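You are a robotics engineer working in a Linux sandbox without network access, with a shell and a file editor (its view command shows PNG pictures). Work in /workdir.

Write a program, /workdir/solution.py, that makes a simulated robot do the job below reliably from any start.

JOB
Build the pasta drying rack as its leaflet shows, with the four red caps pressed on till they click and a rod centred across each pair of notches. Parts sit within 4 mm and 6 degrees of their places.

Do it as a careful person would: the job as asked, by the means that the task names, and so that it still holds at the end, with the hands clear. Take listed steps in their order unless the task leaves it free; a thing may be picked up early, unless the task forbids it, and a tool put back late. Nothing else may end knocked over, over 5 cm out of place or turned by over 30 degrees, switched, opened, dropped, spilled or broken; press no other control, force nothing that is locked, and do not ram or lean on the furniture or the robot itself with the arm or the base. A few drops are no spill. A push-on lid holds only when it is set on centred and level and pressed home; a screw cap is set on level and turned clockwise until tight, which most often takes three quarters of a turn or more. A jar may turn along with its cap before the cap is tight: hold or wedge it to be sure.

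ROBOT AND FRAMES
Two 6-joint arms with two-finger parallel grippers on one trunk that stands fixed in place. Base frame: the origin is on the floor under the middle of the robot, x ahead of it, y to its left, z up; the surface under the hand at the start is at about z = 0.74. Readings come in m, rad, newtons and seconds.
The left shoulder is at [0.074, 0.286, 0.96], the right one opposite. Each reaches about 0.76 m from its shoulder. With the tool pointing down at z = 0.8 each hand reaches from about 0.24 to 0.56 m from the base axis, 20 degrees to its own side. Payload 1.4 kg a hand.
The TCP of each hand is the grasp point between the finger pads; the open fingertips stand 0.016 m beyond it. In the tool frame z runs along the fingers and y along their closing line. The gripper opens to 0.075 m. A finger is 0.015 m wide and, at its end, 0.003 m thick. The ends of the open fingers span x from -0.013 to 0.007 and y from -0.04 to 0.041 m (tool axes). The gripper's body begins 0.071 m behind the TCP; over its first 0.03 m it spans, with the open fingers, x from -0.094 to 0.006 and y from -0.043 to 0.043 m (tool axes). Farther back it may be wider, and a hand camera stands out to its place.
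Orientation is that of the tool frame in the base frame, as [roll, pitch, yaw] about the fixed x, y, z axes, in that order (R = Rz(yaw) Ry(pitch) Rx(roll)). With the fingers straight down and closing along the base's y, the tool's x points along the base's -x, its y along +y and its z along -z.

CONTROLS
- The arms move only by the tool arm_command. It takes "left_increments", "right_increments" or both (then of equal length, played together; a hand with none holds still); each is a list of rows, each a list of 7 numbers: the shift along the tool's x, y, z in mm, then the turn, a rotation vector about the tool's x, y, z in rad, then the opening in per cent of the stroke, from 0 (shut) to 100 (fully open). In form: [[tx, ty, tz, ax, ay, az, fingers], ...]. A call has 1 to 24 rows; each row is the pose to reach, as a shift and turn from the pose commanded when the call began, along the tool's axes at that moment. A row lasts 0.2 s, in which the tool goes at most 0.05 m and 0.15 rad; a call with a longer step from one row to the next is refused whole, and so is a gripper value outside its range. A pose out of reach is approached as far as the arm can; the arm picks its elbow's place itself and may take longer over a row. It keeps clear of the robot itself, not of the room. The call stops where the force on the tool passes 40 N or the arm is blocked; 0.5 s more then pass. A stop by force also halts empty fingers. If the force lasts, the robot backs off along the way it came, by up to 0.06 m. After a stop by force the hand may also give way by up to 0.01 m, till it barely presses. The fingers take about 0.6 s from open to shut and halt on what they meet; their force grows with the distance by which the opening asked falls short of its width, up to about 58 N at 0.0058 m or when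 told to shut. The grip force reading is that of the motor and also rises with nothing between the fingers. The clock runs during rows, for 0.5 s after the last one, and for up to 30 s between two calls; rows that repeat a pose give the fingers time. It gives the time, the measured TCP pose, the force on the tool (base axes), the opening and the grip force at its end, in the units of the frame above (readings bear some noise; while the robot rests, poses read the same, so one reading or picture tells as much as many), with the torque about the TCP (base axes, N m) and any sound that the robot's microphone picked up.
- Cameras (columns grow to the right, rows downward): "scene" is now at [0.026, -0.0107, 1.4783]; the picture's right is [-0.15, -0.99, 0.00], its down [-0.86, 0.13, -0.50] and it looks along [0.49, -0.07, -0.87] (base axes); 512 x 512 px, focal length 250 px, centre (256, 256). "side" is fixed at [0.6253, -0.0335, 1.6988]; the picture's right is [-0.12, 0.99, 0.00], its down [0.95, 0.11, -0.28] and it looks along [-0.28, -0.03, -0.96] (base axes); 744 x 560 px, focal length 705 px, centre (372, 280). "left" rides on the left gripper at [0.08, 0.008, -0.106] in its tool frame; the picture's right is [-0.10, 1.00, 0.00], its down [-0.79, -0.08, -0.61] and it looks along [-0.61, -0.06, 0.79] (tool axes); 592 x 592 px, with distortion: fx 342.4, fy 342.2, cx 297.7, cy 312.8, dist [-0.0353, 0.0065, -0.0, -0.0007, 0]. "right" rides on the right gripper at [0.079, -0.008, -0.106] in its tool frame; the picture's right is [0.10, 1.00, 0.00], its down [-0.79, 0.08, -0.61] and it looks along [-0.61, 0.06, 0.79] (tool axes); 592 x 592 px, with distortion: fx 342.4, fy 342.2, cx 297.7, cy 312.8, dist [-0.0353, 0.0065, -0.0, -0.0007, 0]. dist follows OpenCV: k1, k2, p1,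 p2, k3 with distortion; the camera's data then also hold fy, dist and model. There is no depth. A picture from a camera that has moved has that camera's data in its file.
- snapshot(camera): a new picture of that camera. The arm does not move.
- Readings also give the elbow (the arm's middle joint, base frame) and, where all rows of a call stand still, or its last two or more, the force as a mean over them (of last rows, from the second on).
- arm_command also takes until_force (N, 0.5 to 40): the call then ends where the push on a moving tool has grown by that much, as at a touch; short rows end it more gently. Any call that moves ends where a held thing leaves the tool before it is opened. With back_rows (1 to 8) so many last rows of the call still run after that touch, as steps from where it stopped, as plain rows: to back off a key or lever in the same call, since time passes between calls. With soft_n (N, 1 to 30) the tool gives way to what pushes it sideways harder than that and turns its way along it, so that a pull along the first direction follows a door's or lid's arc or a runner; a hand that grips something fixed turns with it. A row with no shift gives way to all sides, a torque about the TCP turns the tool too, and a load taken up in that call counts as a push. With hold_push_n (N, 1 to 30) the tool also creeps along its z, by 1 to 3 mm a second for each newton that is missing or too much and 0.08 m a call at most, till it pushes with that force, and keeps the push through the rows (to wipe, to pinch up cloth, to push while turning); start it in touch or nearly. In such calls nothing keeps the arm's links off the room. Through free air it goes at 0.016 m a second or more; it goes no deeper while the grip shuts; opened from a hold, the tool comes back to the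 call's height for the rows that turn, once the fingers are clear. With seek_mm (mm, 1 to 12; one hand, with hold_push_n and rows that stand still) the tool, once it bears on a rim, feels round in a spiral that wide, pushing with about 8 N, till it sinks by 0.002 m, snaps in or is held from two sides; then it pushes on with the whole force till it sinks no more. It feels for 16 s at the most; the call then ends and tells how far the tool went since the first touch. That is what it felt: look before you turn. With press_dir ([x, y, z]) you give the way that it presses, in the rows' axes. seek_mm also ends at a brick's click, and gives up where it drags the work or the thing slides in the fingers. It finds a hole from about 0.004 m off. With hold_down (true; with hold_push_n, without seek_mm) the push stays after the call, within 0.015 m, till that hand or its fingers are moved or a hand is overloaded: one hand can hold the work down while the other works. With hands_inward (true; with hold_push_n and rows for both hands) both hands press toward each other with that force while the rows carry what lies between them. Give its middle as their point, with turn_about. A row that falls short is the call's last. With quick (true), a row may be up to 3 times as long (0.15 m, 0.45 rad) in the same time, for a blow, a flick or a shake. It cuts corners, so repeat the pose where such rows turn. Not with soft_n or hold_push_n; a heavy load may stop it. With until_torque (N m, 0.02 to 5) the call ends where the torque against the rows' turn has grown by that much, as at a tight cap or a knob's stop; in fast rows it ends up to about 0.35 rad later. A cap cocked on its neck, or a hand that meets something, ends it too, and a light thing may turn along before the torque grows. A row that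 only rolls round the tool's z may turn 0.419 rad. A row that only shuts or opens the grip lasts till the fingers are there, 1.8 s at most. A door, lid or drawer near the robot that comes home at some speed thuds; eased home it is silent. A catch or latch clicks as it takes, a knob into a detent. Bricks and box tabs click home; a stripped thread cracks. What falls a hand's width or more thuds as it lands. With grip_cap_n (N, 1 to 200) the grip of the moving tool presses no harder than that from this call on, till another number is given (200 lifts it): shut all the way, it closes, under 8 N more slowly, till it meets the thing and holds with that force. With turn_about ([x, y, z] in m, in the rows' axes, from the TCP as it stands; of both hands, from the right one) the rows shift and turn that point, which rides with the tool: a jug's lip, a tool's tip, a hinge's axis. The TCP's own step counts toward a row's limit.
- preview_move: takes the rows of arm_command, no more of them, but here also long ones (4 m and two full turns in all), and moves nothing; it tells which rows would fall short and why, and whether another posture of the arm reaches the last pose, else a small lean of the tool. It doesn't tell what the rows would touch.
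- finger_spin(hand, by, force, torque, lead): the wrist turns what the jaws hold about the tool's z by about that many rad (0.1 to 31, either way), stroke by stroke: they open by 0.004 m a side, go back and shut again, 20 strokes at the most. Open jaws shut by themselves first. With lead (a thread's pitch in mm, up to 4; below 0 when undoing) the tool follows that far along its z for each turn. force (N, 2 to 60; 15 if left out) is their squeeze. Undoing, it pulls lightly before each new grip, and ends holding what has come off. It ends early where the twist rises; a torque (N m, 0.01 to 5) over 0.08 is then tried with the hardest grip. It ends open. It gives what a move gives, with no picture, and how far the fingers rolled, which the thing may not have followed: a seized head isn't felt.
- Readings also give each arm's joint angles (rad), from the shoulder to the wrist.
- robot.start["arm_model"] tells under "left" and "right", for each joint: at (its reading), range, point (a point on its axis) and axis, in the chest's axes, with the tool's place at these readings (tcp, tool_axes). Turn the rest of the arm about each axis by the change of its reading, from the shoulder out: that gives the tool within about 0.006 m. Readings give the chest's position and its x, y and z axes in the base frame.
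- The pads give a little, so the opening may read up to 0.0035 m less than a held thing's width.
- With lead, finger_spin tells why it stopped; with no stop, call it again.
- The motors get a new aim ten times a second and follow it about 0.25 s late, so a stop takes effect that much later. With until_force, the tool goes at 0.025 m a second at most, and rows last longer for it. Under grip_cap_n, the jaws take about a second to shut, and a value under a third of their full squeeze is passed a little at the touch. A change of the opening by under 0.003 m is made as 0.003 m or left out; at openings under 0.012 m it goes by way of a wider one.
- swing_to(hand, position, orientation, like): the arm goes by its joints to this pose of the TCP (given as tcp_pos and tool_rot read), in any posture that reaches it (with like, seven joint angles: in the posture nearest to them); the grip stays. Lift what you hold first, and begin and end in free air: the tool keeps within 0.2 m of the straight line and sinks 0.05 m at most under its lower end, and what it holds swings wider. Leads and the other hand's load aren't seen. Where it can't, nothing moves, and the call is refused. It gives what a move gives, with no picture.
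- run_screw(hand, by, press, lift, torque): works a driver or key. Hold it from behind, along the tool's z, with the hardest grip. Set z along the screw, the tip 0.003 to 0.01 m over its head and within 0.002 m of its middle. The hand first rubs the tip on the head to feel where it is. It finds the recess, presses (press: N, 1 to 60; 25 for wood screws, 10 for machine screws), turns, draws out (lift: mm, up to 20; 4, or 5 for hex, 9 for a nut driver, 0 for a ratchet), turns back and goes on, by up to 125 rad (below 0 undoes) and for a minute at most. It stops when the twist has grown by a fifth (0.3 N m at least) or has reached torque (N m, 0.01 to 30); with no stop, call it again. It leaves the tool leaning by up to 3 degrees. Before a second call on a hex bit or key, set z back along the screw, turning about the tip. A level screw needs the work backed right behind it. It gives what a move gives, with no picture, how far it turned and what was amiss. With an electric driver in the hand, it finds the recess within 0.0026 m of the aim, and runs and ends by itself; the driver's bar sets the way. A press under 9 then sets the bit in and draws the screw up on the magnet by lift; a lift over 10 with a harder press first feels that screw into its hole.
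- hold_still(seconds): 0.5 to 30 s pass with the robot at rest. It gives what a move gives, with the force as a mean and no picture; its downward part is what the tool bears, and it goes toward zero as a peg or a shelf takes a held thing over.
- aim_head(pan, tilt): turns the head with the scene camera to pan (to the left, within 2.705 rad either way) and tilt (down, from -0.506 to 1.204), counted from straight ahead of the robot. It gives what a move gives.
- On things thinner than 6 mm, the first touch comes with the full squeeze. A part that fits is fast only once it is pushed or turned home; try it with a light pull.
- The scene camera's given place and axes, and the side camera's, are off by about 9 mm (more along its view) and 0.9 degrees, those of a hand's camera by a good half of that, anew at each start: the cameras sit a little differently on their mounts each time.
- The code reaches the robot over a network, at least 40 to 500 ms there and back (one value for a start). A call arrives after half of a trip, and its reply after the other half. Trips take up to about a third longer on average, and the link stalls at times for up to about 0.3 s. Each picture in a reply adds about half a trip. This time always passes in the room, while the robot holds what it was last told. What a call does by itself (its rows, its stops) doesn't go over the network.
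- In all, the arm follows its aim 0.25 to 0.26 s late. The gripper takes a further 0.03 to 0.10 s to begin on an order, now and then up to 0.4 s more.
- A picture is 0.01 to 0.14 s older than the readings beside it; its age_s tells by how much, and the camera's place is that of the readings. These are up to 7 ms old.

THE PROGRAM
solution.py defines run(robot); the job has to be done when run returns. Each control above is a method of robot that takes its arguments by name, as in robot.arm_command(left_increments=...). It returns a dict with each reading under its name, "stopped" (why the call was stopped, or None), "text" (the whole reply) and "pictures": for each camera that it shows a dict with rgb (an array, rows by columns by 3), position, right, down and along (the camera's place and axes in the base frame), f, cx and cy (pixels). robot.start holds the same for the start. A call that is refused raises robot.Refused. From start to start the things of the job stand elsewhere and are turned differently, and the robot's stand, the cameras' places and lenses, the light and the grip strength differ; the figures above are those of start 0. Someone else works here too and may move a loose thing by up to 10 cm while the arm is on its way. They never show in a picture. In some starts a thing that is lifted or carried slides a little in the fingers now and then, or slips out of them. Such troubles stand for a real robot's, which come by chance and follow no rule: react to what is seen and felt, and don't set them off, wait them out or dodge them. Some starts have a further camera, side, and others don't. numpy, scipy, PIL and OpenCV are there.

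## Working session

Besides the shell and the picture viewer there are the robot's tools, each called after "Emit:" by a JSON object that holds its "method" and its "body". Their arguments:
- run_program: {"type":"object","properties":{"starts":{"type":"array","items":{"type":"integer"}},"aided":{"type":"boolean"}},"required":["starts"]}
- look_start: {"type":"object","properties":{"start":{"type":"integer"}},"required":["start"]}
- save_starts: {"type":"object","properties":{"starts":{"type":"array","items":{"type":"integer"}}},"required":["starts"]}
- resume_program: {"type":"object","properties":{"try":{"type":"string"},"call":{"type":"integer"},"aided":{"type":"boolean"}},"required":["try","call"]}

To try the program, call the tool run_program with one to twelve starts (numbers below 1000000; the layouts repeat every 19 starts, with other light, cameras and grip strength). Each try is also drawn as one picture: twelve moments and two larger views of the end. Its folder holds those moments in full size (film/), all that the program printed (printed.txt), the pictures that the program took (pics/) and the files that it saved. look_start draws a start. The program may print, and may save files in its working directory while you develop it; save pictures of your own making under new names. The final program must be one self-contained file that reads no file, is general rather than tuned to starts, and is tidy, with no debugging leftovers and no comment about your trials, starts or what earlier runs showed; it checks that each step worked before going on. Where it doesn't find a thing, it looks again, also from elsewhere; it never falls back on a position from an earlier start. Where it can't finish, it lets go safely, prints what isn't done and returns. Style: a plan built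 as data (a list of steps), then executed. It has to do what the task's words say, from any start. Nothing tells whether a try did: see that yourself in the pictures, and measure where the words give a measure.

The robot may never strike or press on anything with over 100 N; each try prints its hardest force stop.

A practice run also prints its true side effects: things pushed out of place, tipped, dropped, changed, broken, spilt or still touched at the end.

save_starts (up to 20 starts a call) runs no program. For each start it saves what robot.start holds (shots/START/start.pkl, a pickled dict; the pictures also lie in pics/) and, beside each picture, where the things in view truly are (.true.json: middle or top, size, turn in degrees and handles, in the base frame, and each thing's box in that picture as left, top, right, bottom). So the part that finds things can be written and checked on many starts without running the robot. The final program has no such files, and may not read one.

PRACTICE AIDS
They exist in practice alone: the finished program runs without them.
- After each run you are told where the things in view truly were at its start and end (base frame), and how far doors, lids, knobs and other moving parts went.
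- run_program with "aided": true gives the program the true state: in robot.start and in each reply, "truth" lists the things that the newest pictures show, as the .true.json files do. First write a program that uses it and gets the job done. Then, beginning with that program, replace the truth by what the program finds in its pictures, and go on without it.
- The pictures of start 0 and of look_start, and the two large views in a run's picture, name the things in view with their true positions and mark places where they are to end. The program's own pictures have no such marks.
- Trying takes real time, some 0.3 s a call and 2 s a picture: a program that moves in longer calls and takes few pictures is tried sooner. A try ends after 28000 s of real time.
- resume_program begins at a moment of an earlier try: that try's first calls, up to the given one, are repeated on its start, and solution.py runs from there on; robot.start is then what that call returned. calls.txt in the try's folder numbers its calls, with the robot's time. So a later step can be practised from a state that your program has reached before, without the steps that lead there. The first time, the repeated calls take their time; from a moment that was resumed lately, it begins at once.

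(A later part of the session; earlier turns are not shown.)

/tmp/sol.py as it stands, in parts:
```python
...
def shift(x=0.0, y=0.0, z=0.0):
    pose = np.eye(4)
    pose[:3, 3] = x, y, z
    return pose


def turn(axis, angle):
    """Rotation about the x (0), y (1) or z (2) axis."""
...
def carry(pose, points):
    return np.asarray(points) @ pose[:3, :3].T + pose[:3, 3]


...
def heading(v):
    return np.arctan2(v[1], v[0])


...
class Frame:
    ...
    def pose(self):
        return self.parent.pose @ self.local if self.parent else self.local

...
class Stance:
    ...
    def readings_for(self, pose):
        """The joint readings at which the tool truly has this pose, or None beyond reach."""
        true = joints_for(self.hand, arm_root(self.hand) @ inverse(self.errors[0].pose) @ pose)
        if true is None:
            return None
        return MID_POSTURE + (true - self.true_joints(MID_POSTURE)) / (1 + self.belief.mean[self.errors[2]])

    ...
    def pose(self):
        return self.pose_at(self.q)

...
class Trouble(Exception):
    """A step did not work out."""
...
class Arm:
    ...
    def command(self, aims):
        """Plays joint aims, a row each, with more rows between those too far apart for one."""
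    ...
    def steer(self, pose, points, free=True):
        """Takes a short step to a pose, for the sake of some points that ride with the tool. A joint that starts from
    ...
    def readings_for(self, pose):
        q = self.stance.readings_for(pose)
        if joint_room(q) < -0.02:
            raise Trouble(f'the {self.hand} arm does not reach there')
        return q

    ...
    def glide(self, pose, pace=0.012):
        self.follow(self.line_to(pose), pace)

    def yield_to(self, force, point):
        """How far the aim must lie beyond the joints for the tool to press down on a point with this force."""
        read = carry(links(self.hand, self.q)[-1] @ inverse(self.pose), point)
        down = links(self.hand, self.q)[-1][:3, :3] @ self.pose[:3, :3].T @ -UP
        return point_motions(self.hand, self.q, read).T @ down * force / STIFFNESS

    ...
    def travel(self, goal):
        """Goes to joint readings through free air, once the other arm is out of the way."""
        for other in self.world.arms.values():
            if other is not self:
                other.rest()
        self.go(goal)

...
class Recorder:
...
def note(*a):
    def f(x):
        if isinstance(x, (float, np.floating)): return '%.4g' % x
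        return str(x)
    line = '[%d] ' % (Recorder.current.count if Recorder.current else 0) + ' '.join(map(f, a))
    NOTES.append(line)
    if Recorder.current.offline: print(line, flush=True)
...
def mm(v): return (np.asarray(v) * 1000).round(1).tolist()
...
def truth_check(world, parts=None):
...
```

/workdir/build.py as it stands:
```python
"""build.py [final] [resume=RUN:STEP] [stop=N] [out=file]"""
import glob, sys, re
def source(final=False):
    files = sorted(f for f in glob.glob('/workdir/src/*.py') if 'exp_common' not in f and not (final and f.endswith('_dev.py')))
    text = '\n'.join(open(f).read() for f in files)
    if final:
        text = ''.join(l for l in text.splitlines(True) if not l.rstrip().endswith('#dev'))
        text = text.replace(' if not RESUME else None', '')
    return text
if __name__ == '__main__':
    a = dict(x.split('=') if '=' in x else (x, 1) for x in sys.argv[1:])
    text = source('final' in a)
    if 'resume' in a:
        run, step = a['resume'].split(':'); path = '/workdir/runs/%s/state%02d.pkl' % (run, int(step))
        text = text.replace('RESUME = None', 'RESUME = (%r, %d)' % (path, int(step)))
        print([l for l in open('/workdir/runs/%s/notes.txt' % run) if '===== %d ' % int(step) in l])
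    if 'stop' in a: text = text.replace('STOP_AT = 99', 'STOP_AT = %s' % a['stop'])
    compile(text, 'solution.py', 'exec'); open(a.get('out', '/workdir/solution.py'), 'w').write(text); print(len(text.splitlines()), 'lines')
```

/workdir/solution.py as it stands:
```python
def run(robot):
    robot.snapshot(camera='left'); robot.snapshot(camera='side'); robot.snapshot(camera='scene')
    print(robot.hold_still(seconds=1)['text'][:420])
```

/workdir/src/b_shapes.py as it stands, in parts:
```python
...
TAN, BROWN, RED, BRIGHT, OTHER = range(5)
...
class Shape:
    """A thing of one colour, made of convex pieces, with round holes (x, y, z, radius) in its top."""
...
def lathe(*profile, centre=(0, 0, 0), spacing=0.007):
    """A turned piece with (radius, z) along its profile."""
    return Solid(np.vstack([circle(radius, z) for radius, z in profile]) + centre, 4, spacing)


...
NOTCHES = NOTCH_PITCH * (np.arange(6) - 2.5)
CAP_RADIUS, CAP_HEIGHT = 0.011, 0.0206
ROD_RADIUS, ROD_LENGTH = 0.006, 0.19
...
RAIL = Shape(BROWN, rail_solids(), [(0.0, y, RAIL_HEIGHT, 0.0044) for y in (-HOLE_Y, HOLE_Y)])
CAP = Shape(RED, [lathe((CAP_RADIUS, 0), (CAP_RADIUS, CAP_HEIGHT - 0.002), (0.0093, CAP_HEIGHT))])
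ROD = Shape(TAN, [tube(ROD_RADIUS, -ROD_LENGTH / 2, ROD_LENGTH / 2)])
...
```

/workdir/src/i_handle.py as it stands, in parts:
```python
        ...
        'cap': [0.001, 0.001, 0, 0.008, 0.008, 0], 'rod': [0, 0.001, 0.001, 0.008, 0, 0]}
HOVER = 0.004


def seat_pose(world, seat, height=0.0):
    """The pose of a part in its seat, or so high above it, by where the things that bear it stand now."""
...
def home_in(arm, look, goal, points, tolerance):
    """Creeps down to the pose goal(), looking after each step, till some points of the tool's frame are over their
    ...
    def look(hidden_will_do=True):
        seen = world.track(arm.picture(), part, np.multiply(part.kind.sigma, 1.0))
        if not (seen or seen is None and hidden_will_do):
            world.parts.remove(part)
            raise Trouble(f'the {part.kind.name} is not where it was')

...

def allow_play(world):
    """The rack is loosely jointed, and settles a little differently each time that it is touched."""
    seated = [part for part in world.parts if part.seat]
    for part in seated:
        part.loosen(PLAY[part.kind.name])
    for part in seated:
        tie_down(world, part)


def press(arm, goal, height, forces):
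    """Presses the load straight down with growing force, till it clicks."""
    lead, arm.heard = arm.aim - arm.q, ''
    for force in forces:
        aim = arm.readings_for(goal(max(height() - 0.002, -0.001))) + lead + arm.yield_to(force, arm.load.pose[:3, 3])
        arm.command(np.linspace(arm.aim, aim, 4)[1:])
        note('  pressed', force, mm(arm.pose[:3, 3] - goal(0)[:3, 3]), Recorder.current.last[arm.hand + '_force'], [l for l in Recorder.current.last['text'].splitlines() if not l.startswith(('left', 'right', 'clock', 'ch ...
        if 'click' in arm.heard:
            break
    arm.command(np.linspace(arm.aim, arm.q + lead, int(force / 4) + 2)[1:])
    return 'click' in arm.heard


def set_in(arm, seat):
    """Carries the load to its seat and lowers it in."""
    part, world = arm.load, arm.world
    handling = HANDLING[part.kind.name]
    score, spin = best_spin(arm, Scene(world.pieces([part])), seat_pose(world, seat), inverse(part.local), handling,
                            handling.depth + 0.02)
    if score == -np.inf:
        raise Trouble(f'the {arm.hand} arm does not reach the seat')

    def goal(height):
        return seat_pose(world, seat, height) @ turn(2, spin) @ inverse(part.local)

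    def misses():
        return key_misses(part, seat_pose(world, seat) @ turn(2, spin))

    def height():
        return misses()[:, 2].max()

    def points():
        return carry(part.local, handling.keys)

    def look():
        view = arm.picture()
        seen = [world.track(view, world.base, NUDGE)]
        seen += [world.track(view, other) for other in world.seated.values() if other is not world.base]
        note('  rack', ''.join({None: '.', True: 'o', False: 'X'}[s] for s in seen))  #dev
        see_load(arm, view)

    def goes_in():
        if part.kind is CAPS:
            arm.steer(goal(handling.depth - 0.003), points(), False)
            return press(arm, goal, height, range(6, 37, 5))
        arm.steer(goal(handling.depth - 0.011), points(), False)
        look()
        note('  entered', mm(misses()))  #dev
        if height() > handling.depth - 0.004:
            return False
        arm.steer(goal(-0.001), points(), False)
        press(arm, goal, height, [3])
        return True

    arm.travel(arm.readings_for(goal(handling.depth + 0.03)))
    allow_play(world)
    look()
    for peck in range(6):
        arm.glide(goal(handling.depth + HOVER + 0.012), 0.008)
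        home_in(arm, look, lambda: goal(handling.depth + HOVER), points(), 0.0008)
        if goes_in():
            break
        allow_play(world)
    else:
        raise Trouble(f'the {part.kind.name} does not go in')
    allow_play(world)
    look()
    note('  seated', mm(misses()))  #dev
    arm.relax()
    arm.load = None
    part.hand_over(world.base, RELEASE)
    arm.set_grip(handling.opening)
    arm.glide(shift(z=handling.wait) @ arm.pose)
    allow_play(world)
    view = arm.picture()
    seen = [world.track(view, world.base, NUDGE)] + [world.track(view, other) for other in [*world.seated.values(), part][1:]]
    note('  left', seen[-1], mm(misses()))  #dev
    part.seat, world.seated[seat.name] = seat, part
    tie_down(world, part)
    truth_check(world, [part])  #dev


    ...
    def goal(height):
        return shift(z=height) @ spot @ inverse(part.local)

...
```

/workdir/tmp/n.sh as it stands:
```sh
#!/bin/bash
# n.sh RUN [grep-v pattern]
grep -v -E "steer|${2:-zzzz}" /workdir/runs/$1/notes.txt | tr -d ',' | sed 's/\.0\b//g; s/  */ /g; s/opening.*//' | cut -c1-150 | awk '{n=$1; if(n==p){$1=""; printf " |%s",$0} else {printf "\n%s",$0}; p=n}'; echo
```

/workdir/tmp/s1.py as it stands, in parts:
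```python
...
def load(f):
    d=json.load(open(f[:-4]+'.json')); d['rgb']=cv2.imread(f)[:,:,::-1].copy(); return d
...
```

```bash
cd /workdir && python3 - <<'E'
import re
p='src/b_shapes.py'; s=open(p).read()
s=s.replace("CAP_RADIUS, CAP_HEIGHT = 0.011, 0.0206","CAP_RADIUS, CAP_HEIGHT = 0.0109, 0.0205")
s=s.replace("CAP = Shape(RED, [lathe((CAP_RADIUS, 0), (CAP_RADIUS, CAP_HEIGHT - 0.002), (0.0093, CAP_HEIGHT))])","CAP = Shape(RED, [lathe((CAP_RADIUS, 0), (CAP_RADIUS, 0.016), (0.0096, 0.0192), (0.006, 0.0202), (0.002, CAP_HEIGHT))])")
open(p,'w').write(s)
p='src/i_handle.py'; s=open(p).read()
s=s.replace("""            arm.steer(goal(handling.depth - 0.003), points(), False)
            return press(arm, goal, height, range(6, 37, 5))
""","""            arm.steer(goal(handling.depth - 0.009), points(), False)
            look()
            note('  entered', mm(misses()))  #dev
            truth_check(world, [part])  #dev
            return press(arm, goal, height, range(5, 27, 3))
""")
open(p,'w').write(s)
E
OV=366,368 SC=4 python3 replay.py 016_start0 9 10 | head -30 | cut -c1-200; python3 build.py resume=016_start0:9 stop=11
```

```text
[336] ===== 9 fit the far left cap clock 339.5 cpu 0.6058
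[336]  choice left -0.84 [281.7, -225.9, 739.8] tilt 32 spin 5.06
[346]   miss [[1.2, -2.1, 8.5]]
[348]   miss [[0.5, -0.3, 2.4]]
DIVERGED at 350 arm_command
['[336] ===== 9 fit the far left cap clock 454.8 cpu 10\n']
1778 lines
```

Emit:
{"method": "resume_program", "body": {"try": "016_start0", "call": 336, "aided": true}}

```text
start 0: the program ran to its end; ended at 534 s after 72 calls; force stops 0; side effects: dr knob1 is still touched; picture: runs/019_start0/film.png
truly, at the start (base frame, m): rack base middle [0.454, -0.064, 0.754], turned -90.0 degrees; rack post middle [0.373, -0.328, 0.848], turned -80.0 degrees; rack post middle [0.424, -0.318, 0.848], turned -80.0 degrees; rack post middle [0.475, -0.309, 0.848], turned -80.0 degrees; rack post middle [0.526, -0.299, 0.848], turned -80.0 degrees; notched rail middle [0.352, -0.084, 0.751], turned -91.0 degrees; notched rail middle [0.258, -0.04, 0.751], turned -77.0 degrees; drying rod middle [0.418, 0.234, 0.758], turned -95.0 degrees; drying rod middle [0.416, 0.207, 0.758], turned -95.0 degrees; drying rod middle [0.413, 0.18, 0.758], turned -95.0 degrees; drying rod middle [0.411, 0.153, 0.758], turned -95.0 degrees; drying rod middle [0.409, 0.126, 0.758], turned -95.0 degrees; drying rod middle [0.406, 0.099, 0.758], turned -95.0 degrees; post cap middle [0.233, -0.236, 0.75], turned 161.0 degrees; post cap middle [0.282, -0.227, 0.75], turned 61.0 degrees; post cap middle [0.249, -0.303, 0.75], turned 89.0 degrees
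truly, at the end (base frame, m): rack base middle [0.454, -0.064, 0.754], turned -90.0 degrees; rack post middle [0.506, 0.048, 0.87], turned -33.0 degrees; rack post middle [0.509, -0.174, 0.85], turned -78.0 degrees; rack post middle [0.401, 0.046, 0.849], turned -39.0 degrees; rack post middle [0.402, -0.174, 0.849], turned -58.0 degrees; notched rail middle [0.511, -0.065, 0.943], turned -89.0 degrees; notched rail middle [0.402, -0.063, 0.929], turned -90.0 degrees; drying rod middle [0.418, 0.234, 0.758], turned -95.0 degrees; drying rod middle [0.416, 0.207, 0.758], turned -95.0 degrees; drying rod middle [0.413, 0.18, 0.758], turned -95.0 degrees; drying rod middle [0.411, 0.153, 0.758], turned -95.0 degrees; drying rod middle [0.409, 0.126, 0.758], turned -95.0 degrees; drying rod middle [0.406, 0.099, 0.758], turned -95.0 degrees; post cap middle [0.233, -0.236, 0.75], turned 161.0 degrees; post cap middle [0.512, 0.044, 0.971], turned 101.0 degrees; post cap middle [0.249, -0.303, 0.75], turned 89.0 degrees
fit the far left cap: the left arm does not settle
Not done: fit the far left cap; fit the far right cap; fit the near left cap; fit the near right cap; fit the rod 1; fit the rod 2; fit the rod 3; fit the rod 4; fit the rod 5; fit the rod 6
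```

```bash
cd /workdir && bash tmp/n.sh 019_start0 | cut -c1-260 | head -70
```

```text
[336] ===== 9 fit the far left cap clock 454.9 cpu 0.3984 | choice left -0.84 [281.7 -225.9 739.8] tilt 32 spin 5.06
[346] miss [[1.2 -1.9 10.4]]
[348] miss [[0.2 -0.5 5.2]]
[350] miss [[-0 1.4 0.2]]
[352] at grasp [-1.6 1.8 -3.2]
[353] at grasp [0.1 1.5 -2.7]
[354] shut 20.7 [0.6 0.3 -1.9]
[356] load True [-0.5 0.5 -0.4 1.7 -17.4 -6.2] 
[360] rack ooo..o. | load True [-0.1 -0 0.2 -1.2 -5.9 1.9]
[362] rack oooo.o. | load True [-0 -0 0.1 -0.2 2.3 -0.2] | miss [[-0 -1.1 7.1] [0.1 -1.2 7.1]]
[364] rack oooo.o. | load True [-0.1 -0 0.1 0.5 -0.1 1] | miss [[0.5 0.2 1.5] [0.5 0.2 1.5]]
[366] rack ooo..o. | load True [-0 0 0 -0.6 2.7 -1] | entered [[0.2 0.1 2.8] [0.2 0.1 2.8]] | truth cap[0.7 -0.4 0.4]
[367] pressed 5 [-0.5 1.1 1.3] [5.7 -3.5 7] []
[368] pressed 8 [-0.9 1.3 0.5] [2.7 -2.2 9.2] []
[369] pressed 11 [-1.8 0.5 -0.1] [4.2 -2.1 11.6] []
[370] pressed 14 [-2.7 1.1 -1.4] [1.1 -0.2 12.8] []
[371] pressed 17 [-2.9 1.8 -3.2] [-0.9 0.4 14.4] ['heard: snap']
[372] pressed 20 [-3 2.5 -3.8] [-1.6 0.1 17.2] []
[373] pressed 23 [-3.8 2.9 -5.9] [-1.1 0.1 18.7] []
[374] pressed 26 [-4.4 3.5 -8.4] [-1.2 0.6 20.5] []
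[377] rack oooo.X. | load True [0 -0 -0.1 -2 -0.2 2.2] | miss [[-2.2 1.5 6.9] [-2.1 1.5 6.9]]
[379] rack oooo.X. | load True [0 -0 -0.1 -0.4 0.5 2.3] | miss [[-1.2 0.8 5.7] [-1.2 0.8 5.7]]
[381] rack oooo.X. | load True [0 -0 -0 -1.2 0.8 0.4] | miss [[0.1 -0.2 5.5] [-0 -0.2 5.5]]
[383] rack ooXo.X. | load True [0 0 -0 -1.2 0.4 -1.7] | miss [[2 -1.6 5.2] [1.8 -1.5 5.2]]
[385] rack ooX..X. | load True [0 -0 -0 -0.8 0.2 -0.5] | miss [[2.6 -2 5.3] [2.4 -2 5.3]]
[387] rack ooX..X. | load True [-0 -0 0 -0.6 0.5 -0.5] | miss [[2.6 -1.8 4.9] [2.4 -1.7 4.9]]
[389] rack ooo..X. | load True [0 -0 0 -0.4 0.6 0.4] | miss [[1.8 -1.7 4.9] [1.5 -1.6 4.9]]
[391] rack ooX..X. | load True [-0 -0 0 -0.3 0.4 0.9] | miss [[3.6 -2 5] [3.4 -2 5]]
[393] rack ooX..X. | load True [-0 -0 0 -0.2 0.8 0.8] | miss [[2.8 -1.6 5.2] [2.7 -1.5 5.2]]
[395] rack ooX..X. | load True [0 -0 0 -0.6 0.4 -0.2] | miss [[2.2 -0.9 5.1] [2 -0.8 5.1]]
[397] rack ooX..X. | load True [0 -0 0 -0.5 0.3 -0.4] | miss [[2.2 -0.9 5.1] [2 -0.8 5.1]]
[399] rack ooX..X. | load True [0 -0 -0 -0.4 0.5 -0.4] | miss [[2.8 -1.2 5.2] [2.7 -1.1 5.2]]
[401] rack ooX..X. | load True [0 -0 0 -1.5 0.1 -1.4] | miss [[2.8 -1.4 5.2] [2.7 -1.3 5.2]]
[403] rack ooX..X. | load True [-0 -0 0 -0.6 0.4 -0.5] | miss [[2.5 -1.3 5.2] [2.4 -1.2 5.2]]
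[405] rack ooX..X. | load True [0 -0 -0 -0.1 0.6 0] | miss [[2.4 -1.1 5.1] [2.3 -1 5.1]]
[407] rack ooX..X. | load True [0 -0 -0 -0.5 0.2 -0.4] | miss [[2 -0.9 5.4] [1.8 -0.8 5.4]]
[408] TROUBLE fit the far left cap the left arm does not settle | ===== 19 end clock 533.6 cpu 8.8
```

View /workdir/runs/019_start0/film.png

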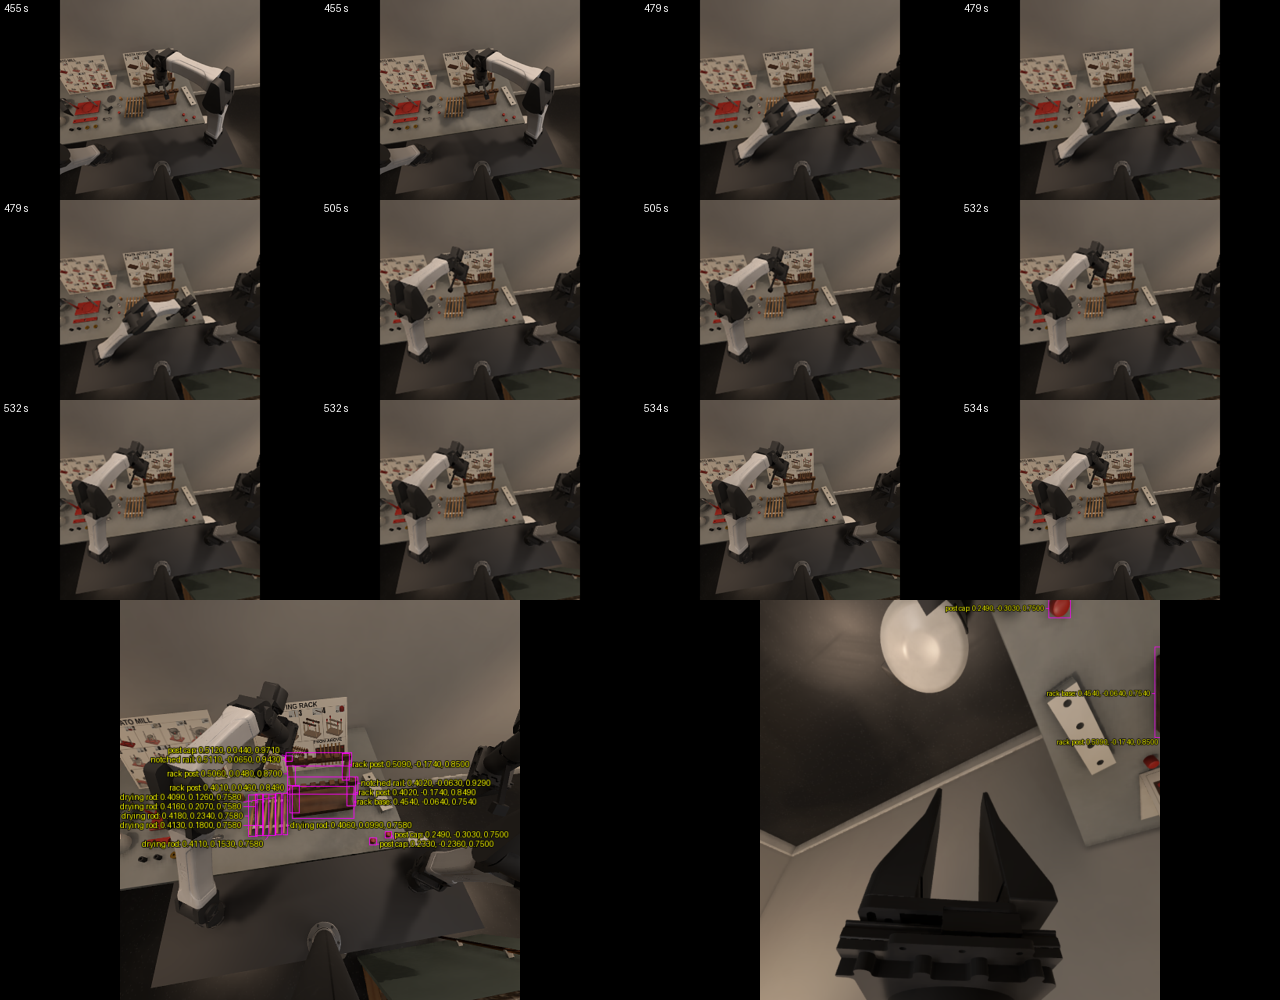

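```bash
cd /workdir && python3 - <<'E'
p='src/i_handle.py'; s=open(p).read()
a=s.index("def press("); b=s.index("def set_in(")
s=s[:a]+'''def press(arm, goal, height, forces):
    """Presses the load straight down with growing force, once more after a click. Tells whether it clicked."""
    lead, arm.heard, clicked = arm.aim - arm.q, '', False
    for force in forces:
        aim = arm.readings_for(goal(max(height() - 0.002, -0.001))) + lead + arm.yield_to(force, arm.load.pose[:3, 3])
        arm.command(np.linspace(arm.aim, aim, 4)[1:])
        note('  pressed', force, mm(arm.pose[:3, 3] - goal(0)[:3, 3]), Recorder.current.last[arm.hand + '_force'], [l for l in Recorder.current.last['text'].splitlines() if not l.startswith(('left', 'right', 'clock', 'chest', 'head'))])  #dev
        if clicked:
            break
        clicked = 'snap' in arm.heard or 'click' in arm.heard
    arm.command(np.linspace(arm.aim, arm.q + lead, int(force / 4) + 2)[1:])
    return clicked


'''+s[b:]
a=s.index("    def goes_in():"); b=s.index("    allow_play(world)\n    look()\n    note('  seated'")
s=s[:a]+'''    arm.travel(arm.readings_for(goal(handling.depth + 0.03)))
    allow_play(world)
    look()
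    for peck in PECKS:
        aside = shift(*carry(turn(2, heading(-goal(0)[:3, 0] - goal(0)[:3, 2])), [*peck, 0]))
        arm.glide(aside @ goal(handling.depth + HOVER + 0.012), 0.008)
        home_in(arm, look, lambda: aside @ goal(handling.depth + HOVER), points(), 0.0008)
        arm.steer(aside @ goal(handling.depth - 0.01), points(), False)
        look()
        note('  entered', mm(misses()))  #dev
        truth_check(world, [part])  #dev
        if height() < handling.depth - 0.004:
            break
        allow_play(world)
    else:
        raise Trouble(f'the {part.kind.name} does not go in')
    if part.kind is CAPS:
        clicked = press(arm, goal, height, range(5, 27, 3))
    else:
        arm.steer(goal(-0.001), points(), False)
        press(arm, goal, height, [3])
'''+s[b:]
s=s.replace("HOVER = 0.004\n","HOVER = 0.004\n# Where to try a part on its seat, along the camera's line of sight and across it.\nPECKS = 0.002 * np.array([(0, 0), (0, 0), (1, 0), (-1, 0), (0, 1), (0, -1), (2, 0), (-2, 0)])\n")
open(p,'w').write(s)
E
python3 build.py resume=016_start0:9
```

```text
['[336] ===== 9 fit the far left cap clock 454.8 cpu 10\n']
1775 lines
```

Emit:
{"method": "resume_program", "body": {"try": "016_start0", "call": 336, "aided": true}}

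```text
start 0: the program ran to its end; ended at 668 s after 188 calls; force stops 0; side effects: dr knob0 is still touched; picture: runs/020_start0/film.png
truly, at the start (base frame, m): rack base middle [0.454, -0.064, 0.754], turned -90.0 degrees; rack post middle [0.373, -0.328, 0.848], turned -80.0 degrees; rack post middle [0.424, -0.318, 0.848], turned -80.0 degrees; rack post middle [0.475, -0.309, 0.848], turned -80.0 degrees; rack post middle [0.526, -0.299, 0.848], turned -80.0 degrees; notched rail middle [0.352, -0.084, 0.751], turned -91.0 degrees; notched rail middle [0.258, -0.04, 0.751], turned -77.0 degrees; drying rod middle [0.418, 0.234, 0.758], turned -95.0 degrees; drying rod middle [0.416, 0.207, 0.758], turned -95.0 degrees; drying rod middle [0.413, 0.18, 0.758], turned -95.0 degrees; drying rod middle [0.411, 0.153, 0.758], turned -95.0 degrees; drying rod middle [0.409, 0.126, 0.758], turned -95.0 degrees; drying rod middle [0.406, 0.099, 0.758], turned -95.0 degrees; post cap middle [0.233, -0.236, 0.75], turned 161.0 degrees; post cap middle [0.282, -0.227, 0.75], turned 61.0 degrees; post cap middle [0.249, -0.303, 0.75], turned 89.0 degrees
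truly, at the end (base frame, m): rack base middle [0.454, -0.063, 0.754], turned -89.0 degrees; rack post middle [0.505, 0.047, 0.849], turned -32.0 degrees; rack post middle [0.507, -0.173, 0.849], turned -79.0 degrees; rack post middle [0.404, 0.044, 0.85], turned -33.0 degrees; rack post middle [0.404, -0.176, 0.85], turned -53.0 degrees; notched rail middle [0.506, -0.063, 0.929], turned -89.0 degrees; notched rail middle [0.405, -0.068, 0.929], turned -90.0 degrees; drying rod middle [0.418, 0.234, 0.758], turned -95.0 degrees; drying rod middle [0.416, 0.207, 0.758], turned -95.0 degrees; drying rod middle [0.413, 0.18, 0.758], turned -95.0 degrees; drying rod middle [0.411, 0.153, 0.758], turned -95.0 degrees; drying rod middle [0.409, 0.126, 0.758], turned -95.0 degrees; drying rod middle [0.406, 0.099, 0.758], turned -95.0 degrees; post cap middle [0.411, 0.04, 0.963], turned -148.0 degrees; post cap middle [0.505, 0.047, 0.951], turned 102.0 degrees; post cap middle [0.249, -0.303, 0.75], turned 89.0 degrees
fit the near left cap: the cap does not go in
Not done: fit the near left cap; fit the near right cap; fit the rod 1; fit the rod 2; fit the rod 3; fit the rod 4; fit the rod 5; fit the rod 6
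```

```bash
cd /workdir && bash tmp/n.sh 020_start0 "pressed|grasp" | cut -c1-260 | head -100
```

```text
[336] ===== 9 fit the far left cap clock 454.9 cpu 0.3802 | choice left -0.84 [281.7 -225.9 739.8] tilt 32 spin 5.06
[346] miss [[0.4 -2.2 10.6]]
[348] miss [[-0.3 0.9 3]]
[352] shut 20.5 [0.7 -0.5 1.3]
[354] load True [0.3 0.3 -0.3 4.6 -15.7 -4.2] 
[358] rack ooo..o. | load True [-0.1 -0 0.3 -0.2 -1.1 4.3]
[360] rack oooo.o. | load True [-0 -0 0.1 0.1 -0.4 -0.8] | miss [[-0.1 -1 6.2] [-0 -1 6.2]]
[362] rack oooo.o. | load True [-0 -0 0.1 -0.5 -0.4 -1.1] | miss [[0.6 -0.6 1.7] [0.7 -0.6 1.7]]
[364] rack oooo.o. | load True [-0 -0 0 0.6 -1 1.1] | miss [[-0.5 0.8 -0.5] [-0.5 0.9 -0.5]]
[366] rack oooo.o. | load True [0 0 0 0.9 0 1.1] | miss [[0.9 0.2 3.6] [0.8 0.2 3.6]]
[368] rack oooo.o. | load True [-0 -0 0 -0.5 0.5 -0.2] | miss [[0.4 0.2 -0.9] [0.5 0.2 -0.9]]
[370] rack ooo..o. | load True [0 0 -0.1 -0.1 2.3 0.5] | entered [[2.4 -1.9 1.8] [2.4 -1.9 1.8]] | truth cap[0.9 -0.3 0.4]
[378] rack ooo..o. | load True [0 -0 -0.1 -0.8 1 2.2] | seated [[0.1 0 1] [-0.1 0.1 1]]
[382] left True [[0.2 0.1 0.9] [0 -0.1 0.9]] | truth cap[1.6 -1.1 -0.1] | ===== 10 fit the far right cap clock 514.6 cpu 6.594 | choice right -0.65 [597.6 -202.8 740] tilt 24 spin 0.52
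[389] miss [[0.8 -1.2 9.9]]
[391] miss [[-1.8 0.4 2.8]]
[393] miss [[-0.7 0.2 -1.9]]
[397] shut 20.6 [-2 0.1 -2.6]
[399] load True [0.4 1.5 -0.6 5 -12.2 -2.1] 
[403] rack ooo.oooo | load True [-0 -0.1 0.1 -3.4 0 1.9]
[405] rack ooo.oooo | load True [0 -0 -0 0.2 0.4 -2.4] | miss [[0.2 0.4 11.3] [0.2 0.4 11.3]]
[407] rack ooo.oooo | load True [0 -0 -0 -0.3 -0.4 -0.4] | miss [[-0.1 -0.6 6.6] [-0.1 -0.5 6.6]]
[409] rack ooo.oooo | load True [0 0 -0 0.7 0.1 -0.2] | miss [[0 -0.4 1.5] [0 -0.3 1.5]]
[411] rack ooo.oooo | load True [0 -0 0 -3.2 -0 0.5] | entered [[-0.1 0.1 3.4] [-0.1 0.1 3.4]] | truth cap[-0.1 0.4 104.9]
[420] rack ooo.oooo | load True [0.1 0 -0.1 -7.5 -2.5 1.1] | seated [[-0.4 -0.2 0.9] [-0.6 -0.4 0.9]]
[424] left True [[-0.1 -0.1 0.2] [-0.2 -0.2 0.2]] | truth cap[0.4 -0.3 101.5] | ===== 11 fit the near left cap clock 568.8 cpu 11.85 | choice left -0.70 [232.6 -234.7 739.9] tilt 28 spin 4.71
[433] miss [[0.1 -1.7 7.5]]
[435] miss [[-0 -0.8 3.4]]
[439] shut 20.1 [1.7 -2.6 1.7]
[441] load True [-1 1.4 2.1 7.1 16.1 -2.3] 
[444] rack ooooooooo | load True [1 0.3 -2.2 -3.1 -16.8 -2.5]
[446] rack oXXXXXXX. | load True [0.1 0 -0.2 -2.6 -6.3 0.4] | miss [[-0 0.2 11.5] [-0.1 0.2 11.5]]
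[448] rack oXXXXXXX. | load True [-0 0 0.1 -0.8 -4.7 -2.7] | miss [[-1.7 -0.2 5.6] [-1.7 -0.2 5.6]]
[450] rack oXXXXXXX. | load True [-0 0 0.1 0.1 -0.4 -1.5] | miss [[1 0.1 0.3] [1 0.1 0.3]]
[452] rack oXXXXXXX. | load True [0 0 0 0.3 -2.6 -1.9] | miss [[-1.6 0.3 -1.9] [-1.6 0.3 -1.9]]
[454] rack oXXXXXXX. | load True [-0 0 0.1 -0.5 -1.7 -1.6] | miss [[-0.9 -0.4 -1.3] [-0.9 -0.4 -1.3]]
[456] rack oXXXXXXX. | load True [-0 0 0 -0.3 -0.6 -1.4] | miss [[-0.6 -0.1 -1.2] [-0.7 -0.1 -1.2]]
[458] rack oXXXXXXX. | load True [0 -0 -0 -1.1 0.5 -0.8] | entered [[8 -5.9 12.2] [7.6 -5.8 12.2]] | truth cap[-2.5 -1.3 -0.4]
[460] rack ooXoXooo. | load True [0 0 -0 -0.6 -0.8 -1.3] | miss [[2.5 2.1 10.2] [2.4 2.1 10.2]]
[462] rack oXXXXXXX. | load True [-0 -0 0 -0.3 0.3 -0.4] | miss [[-4.7 -0.4 5.6] [-4.6 -0.3 5.6]]
[464] rack oXXXXXXX. | load True [0 0 0 0.1 -0.8 -0.5] | miss [[-0.7 -0.1 -0.1] [-0.7 -0 -0.1]]
[466] rack oXXXXXXX. | load True [0 -0 -0 -0.7 0.4 -0.6] | entered [[10.1 -7.2 13.4] [9.7 -6.9 13.4]] | truth cap[-5 -0.2 0.9]
[468] rack oXXXXXXo. | load True [0 0 -0 0.3 -0.4 0.3] | miss [[-0.8 -0.1 9.9] [-0.7 -0.1 9.9]]
[470] rack oXXXXoXo. | load True [0 -0 -0 0.2 -0.6 0.3] | miss [[1 -1.4 6.4] [1 -1.4 6.4]]
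[472] rack oXXXXoXo. | load True [0 0 0 -0.4 -0.6 -1.1] | miss [[-0.4 0.3 -2.6] [-0.3 0.3 -2.6]]
[474] rack oXoXXoooo | load True [0 0 -0 -0.3 -0.3 -0.1] | entered [[7.9 -2.6 13.2] [7.6 -2.2 13.2]] | truth cap[-6.4 -0.9 0.6]
[476] rack oXoXXoXo. | load True [0 0 -0 0.1 -0.1 -0.6] | miss [[-0.1 1 9.2] [-0.1 0.9 9.2]]
[478] rack oXoXXoXo. | load True [-0 0 0 0.3 0.1 0.1] | miss [[-0.4 -0.7 3.3] [-0.3 -0.7 3.3]]
[480] rack XXooXXoX. | load True [-0 -0 -0 0.1 0.3 0.3] | entered [[4.6 -0.4 13.6] [4.1 -0.1 13.6]] | truth cap[-5.3 0.8 1]
[482] rack oooXXoXo. | load True [0 0 -0 0.1 -0.2 -0.2] | miss [[-1.7 -1.7 9.9] [-1.6 -1.7 9.9]]
[484] rack oXoXXoXo. | load True [-0 0 0 0.3 -0.1 0.3] | miss [[-1.3 -1.2 3.4] [-1.3 -1.2 3.4]]
[486] rack oXoXXoXo. | load True [0 0 0 -0.1 -0.3 -0.3] | miss [[0.6 0.9 -0.3] [0.7 0.9 -0.3]]
[488] rack oXoXXoXo. | load True [-0 0 0 0.3 -0 -0.1] | miss [[1.3 0.5 -0.1] [1.4 0.5 -0.1]]
[490] rack oXoXXoXo. | load True [0 0 0 0.3 -0.5 0] | miss [[0.3 1.1 -0.5] [0.3 1.2 -0.5]]
[492] rack oXoXXoXo. | load True [0 -0 0 -0.2 -0.2 -0.1] | miss [[-0.9 -1.3 -0.5] [-0.9 -1.1 -0.5]]
[494] rack oXoXXoXo. | load True [-0 0 0 -0.3 -0.1 -0.6] | miss [[0.1 -0.6 -0.3] [0 -0.5 -0.3]]
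[496] rack oXoXXoooo | load True [0 0 -0 -0.6 0.1 -0.9] | entered [[10.1 -2.7 13] [9.8 -2.2 13]] | truth cap[-5.9 -0.5 0.4]
[498] rack oXoXXoXo. | load True [-0 -0 0 0.3 -0.2 0.3] | miss [[-0.3 -0.6 9.4] [-0.3 -0.6 9.4]]
[500] rack oXoXXoXo. | load True [-0 -0 0 0 -0.1 0.1] | miss [[-0.1 -0.9 2.8] [-0 -0.9 2.8]]
[502] rack oXoXXoXo. | load True [-0 0 0 -0.2 -0 -0.5] | miss [[-0.5 0.4 0.2] [-0.5 0.4 0.2]]
[504] rack oXoXXooo. | load True [-0 0 0 -0.1 0.1 -0.1] | entered [[6.2 -5.4 12.9] [5.8 -5.1 12.9]] | truth cap[-6.2 -0.6 0.3]
[506] rack oXoXXoXo. | load True [-0 0 0 0.1 -0.1 0] | miss [[-1.6 -0.7 8.8] [-1.5 -0.8 8.8]]
[508] rack oXoXXoXo. | load True [-0 -0 0 -0.2 -0.1 -0.1] | miss [[-0.6 -1.4 3.3] [-0.6 -1.4 3.3]]
[510] rack oXoXXoXo. | load True [-0 0 0 0.2 -0.1 0.3] | miss [[-1.4 -1.2 -0.6] [-1.4 -1.2 -0.6]]
[512] rack oXoXXoXo. | load True [-0 0 0 0.4 -0 0.6] | miss [[-0.1 0.5 -0.6] [-0.1 0.5 -0.6]]
[514] rack oXoXXooo. | load True [-0 0 -0 -0.2 0.2 -0.2] | entered [[10.7 -6.6 12.7] [10.4 -6.2 12.7]] | truth cap[-6.4 -1 0.1]
[516] rack oXoXXoXo. | load True [-0 0 0 0 -0 -0.1] | miss [[-1.1 -0.4 11.2] [-1 -0.3 11.2]]
[518] rack oXoXXoXo. | load True [0 0 -0 0.1 -0.1 -0] | miss [[0.4 -1.3 8.5] [0.4 -1.3 8.5]]
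[520] rack oXoXXoXo. | load True [0 -0 0 0.2 -0.2 0.3] | miss [[-1.1 -0 3] [-1.1 -0 3]]
[522] rack oXoXXoXo. | load True [-0 0 0 0.2 0.1 0.1] | miss [[-0.2 0.1 1.7] [-0.2 0.1 1.7]]
[524] rack oXoXXooo. | load True [-0 -0 -0 -0.1 0 -0.2] | entered [[5.7 -1.1 12.8] [5.4 -0.7 12.8]] | truth cap[-6.5 -0.3 0.2] | TROUBLE fit the near left cap the cap does not go in | ===== 19 end clock 667.8 cpu 27.51
```

```bash
cd /workdir && OV=441,444,446,458 SC=2 python3 replay.py 020_start0 9 12 > tmp/o.txt; python3 -c "
import cv2,numpy as np
a=[cv2.imread('/workdir/tmp/ov%d.png'%n)[0:900,100:1084] for n in (441,444,446,458)]
cv2.imwrite('/workdir/tmp/m.png',np.vstack([np.hstack(a[:2]),np.hstack(a[2:])]))"
```

```text
(no output)
```

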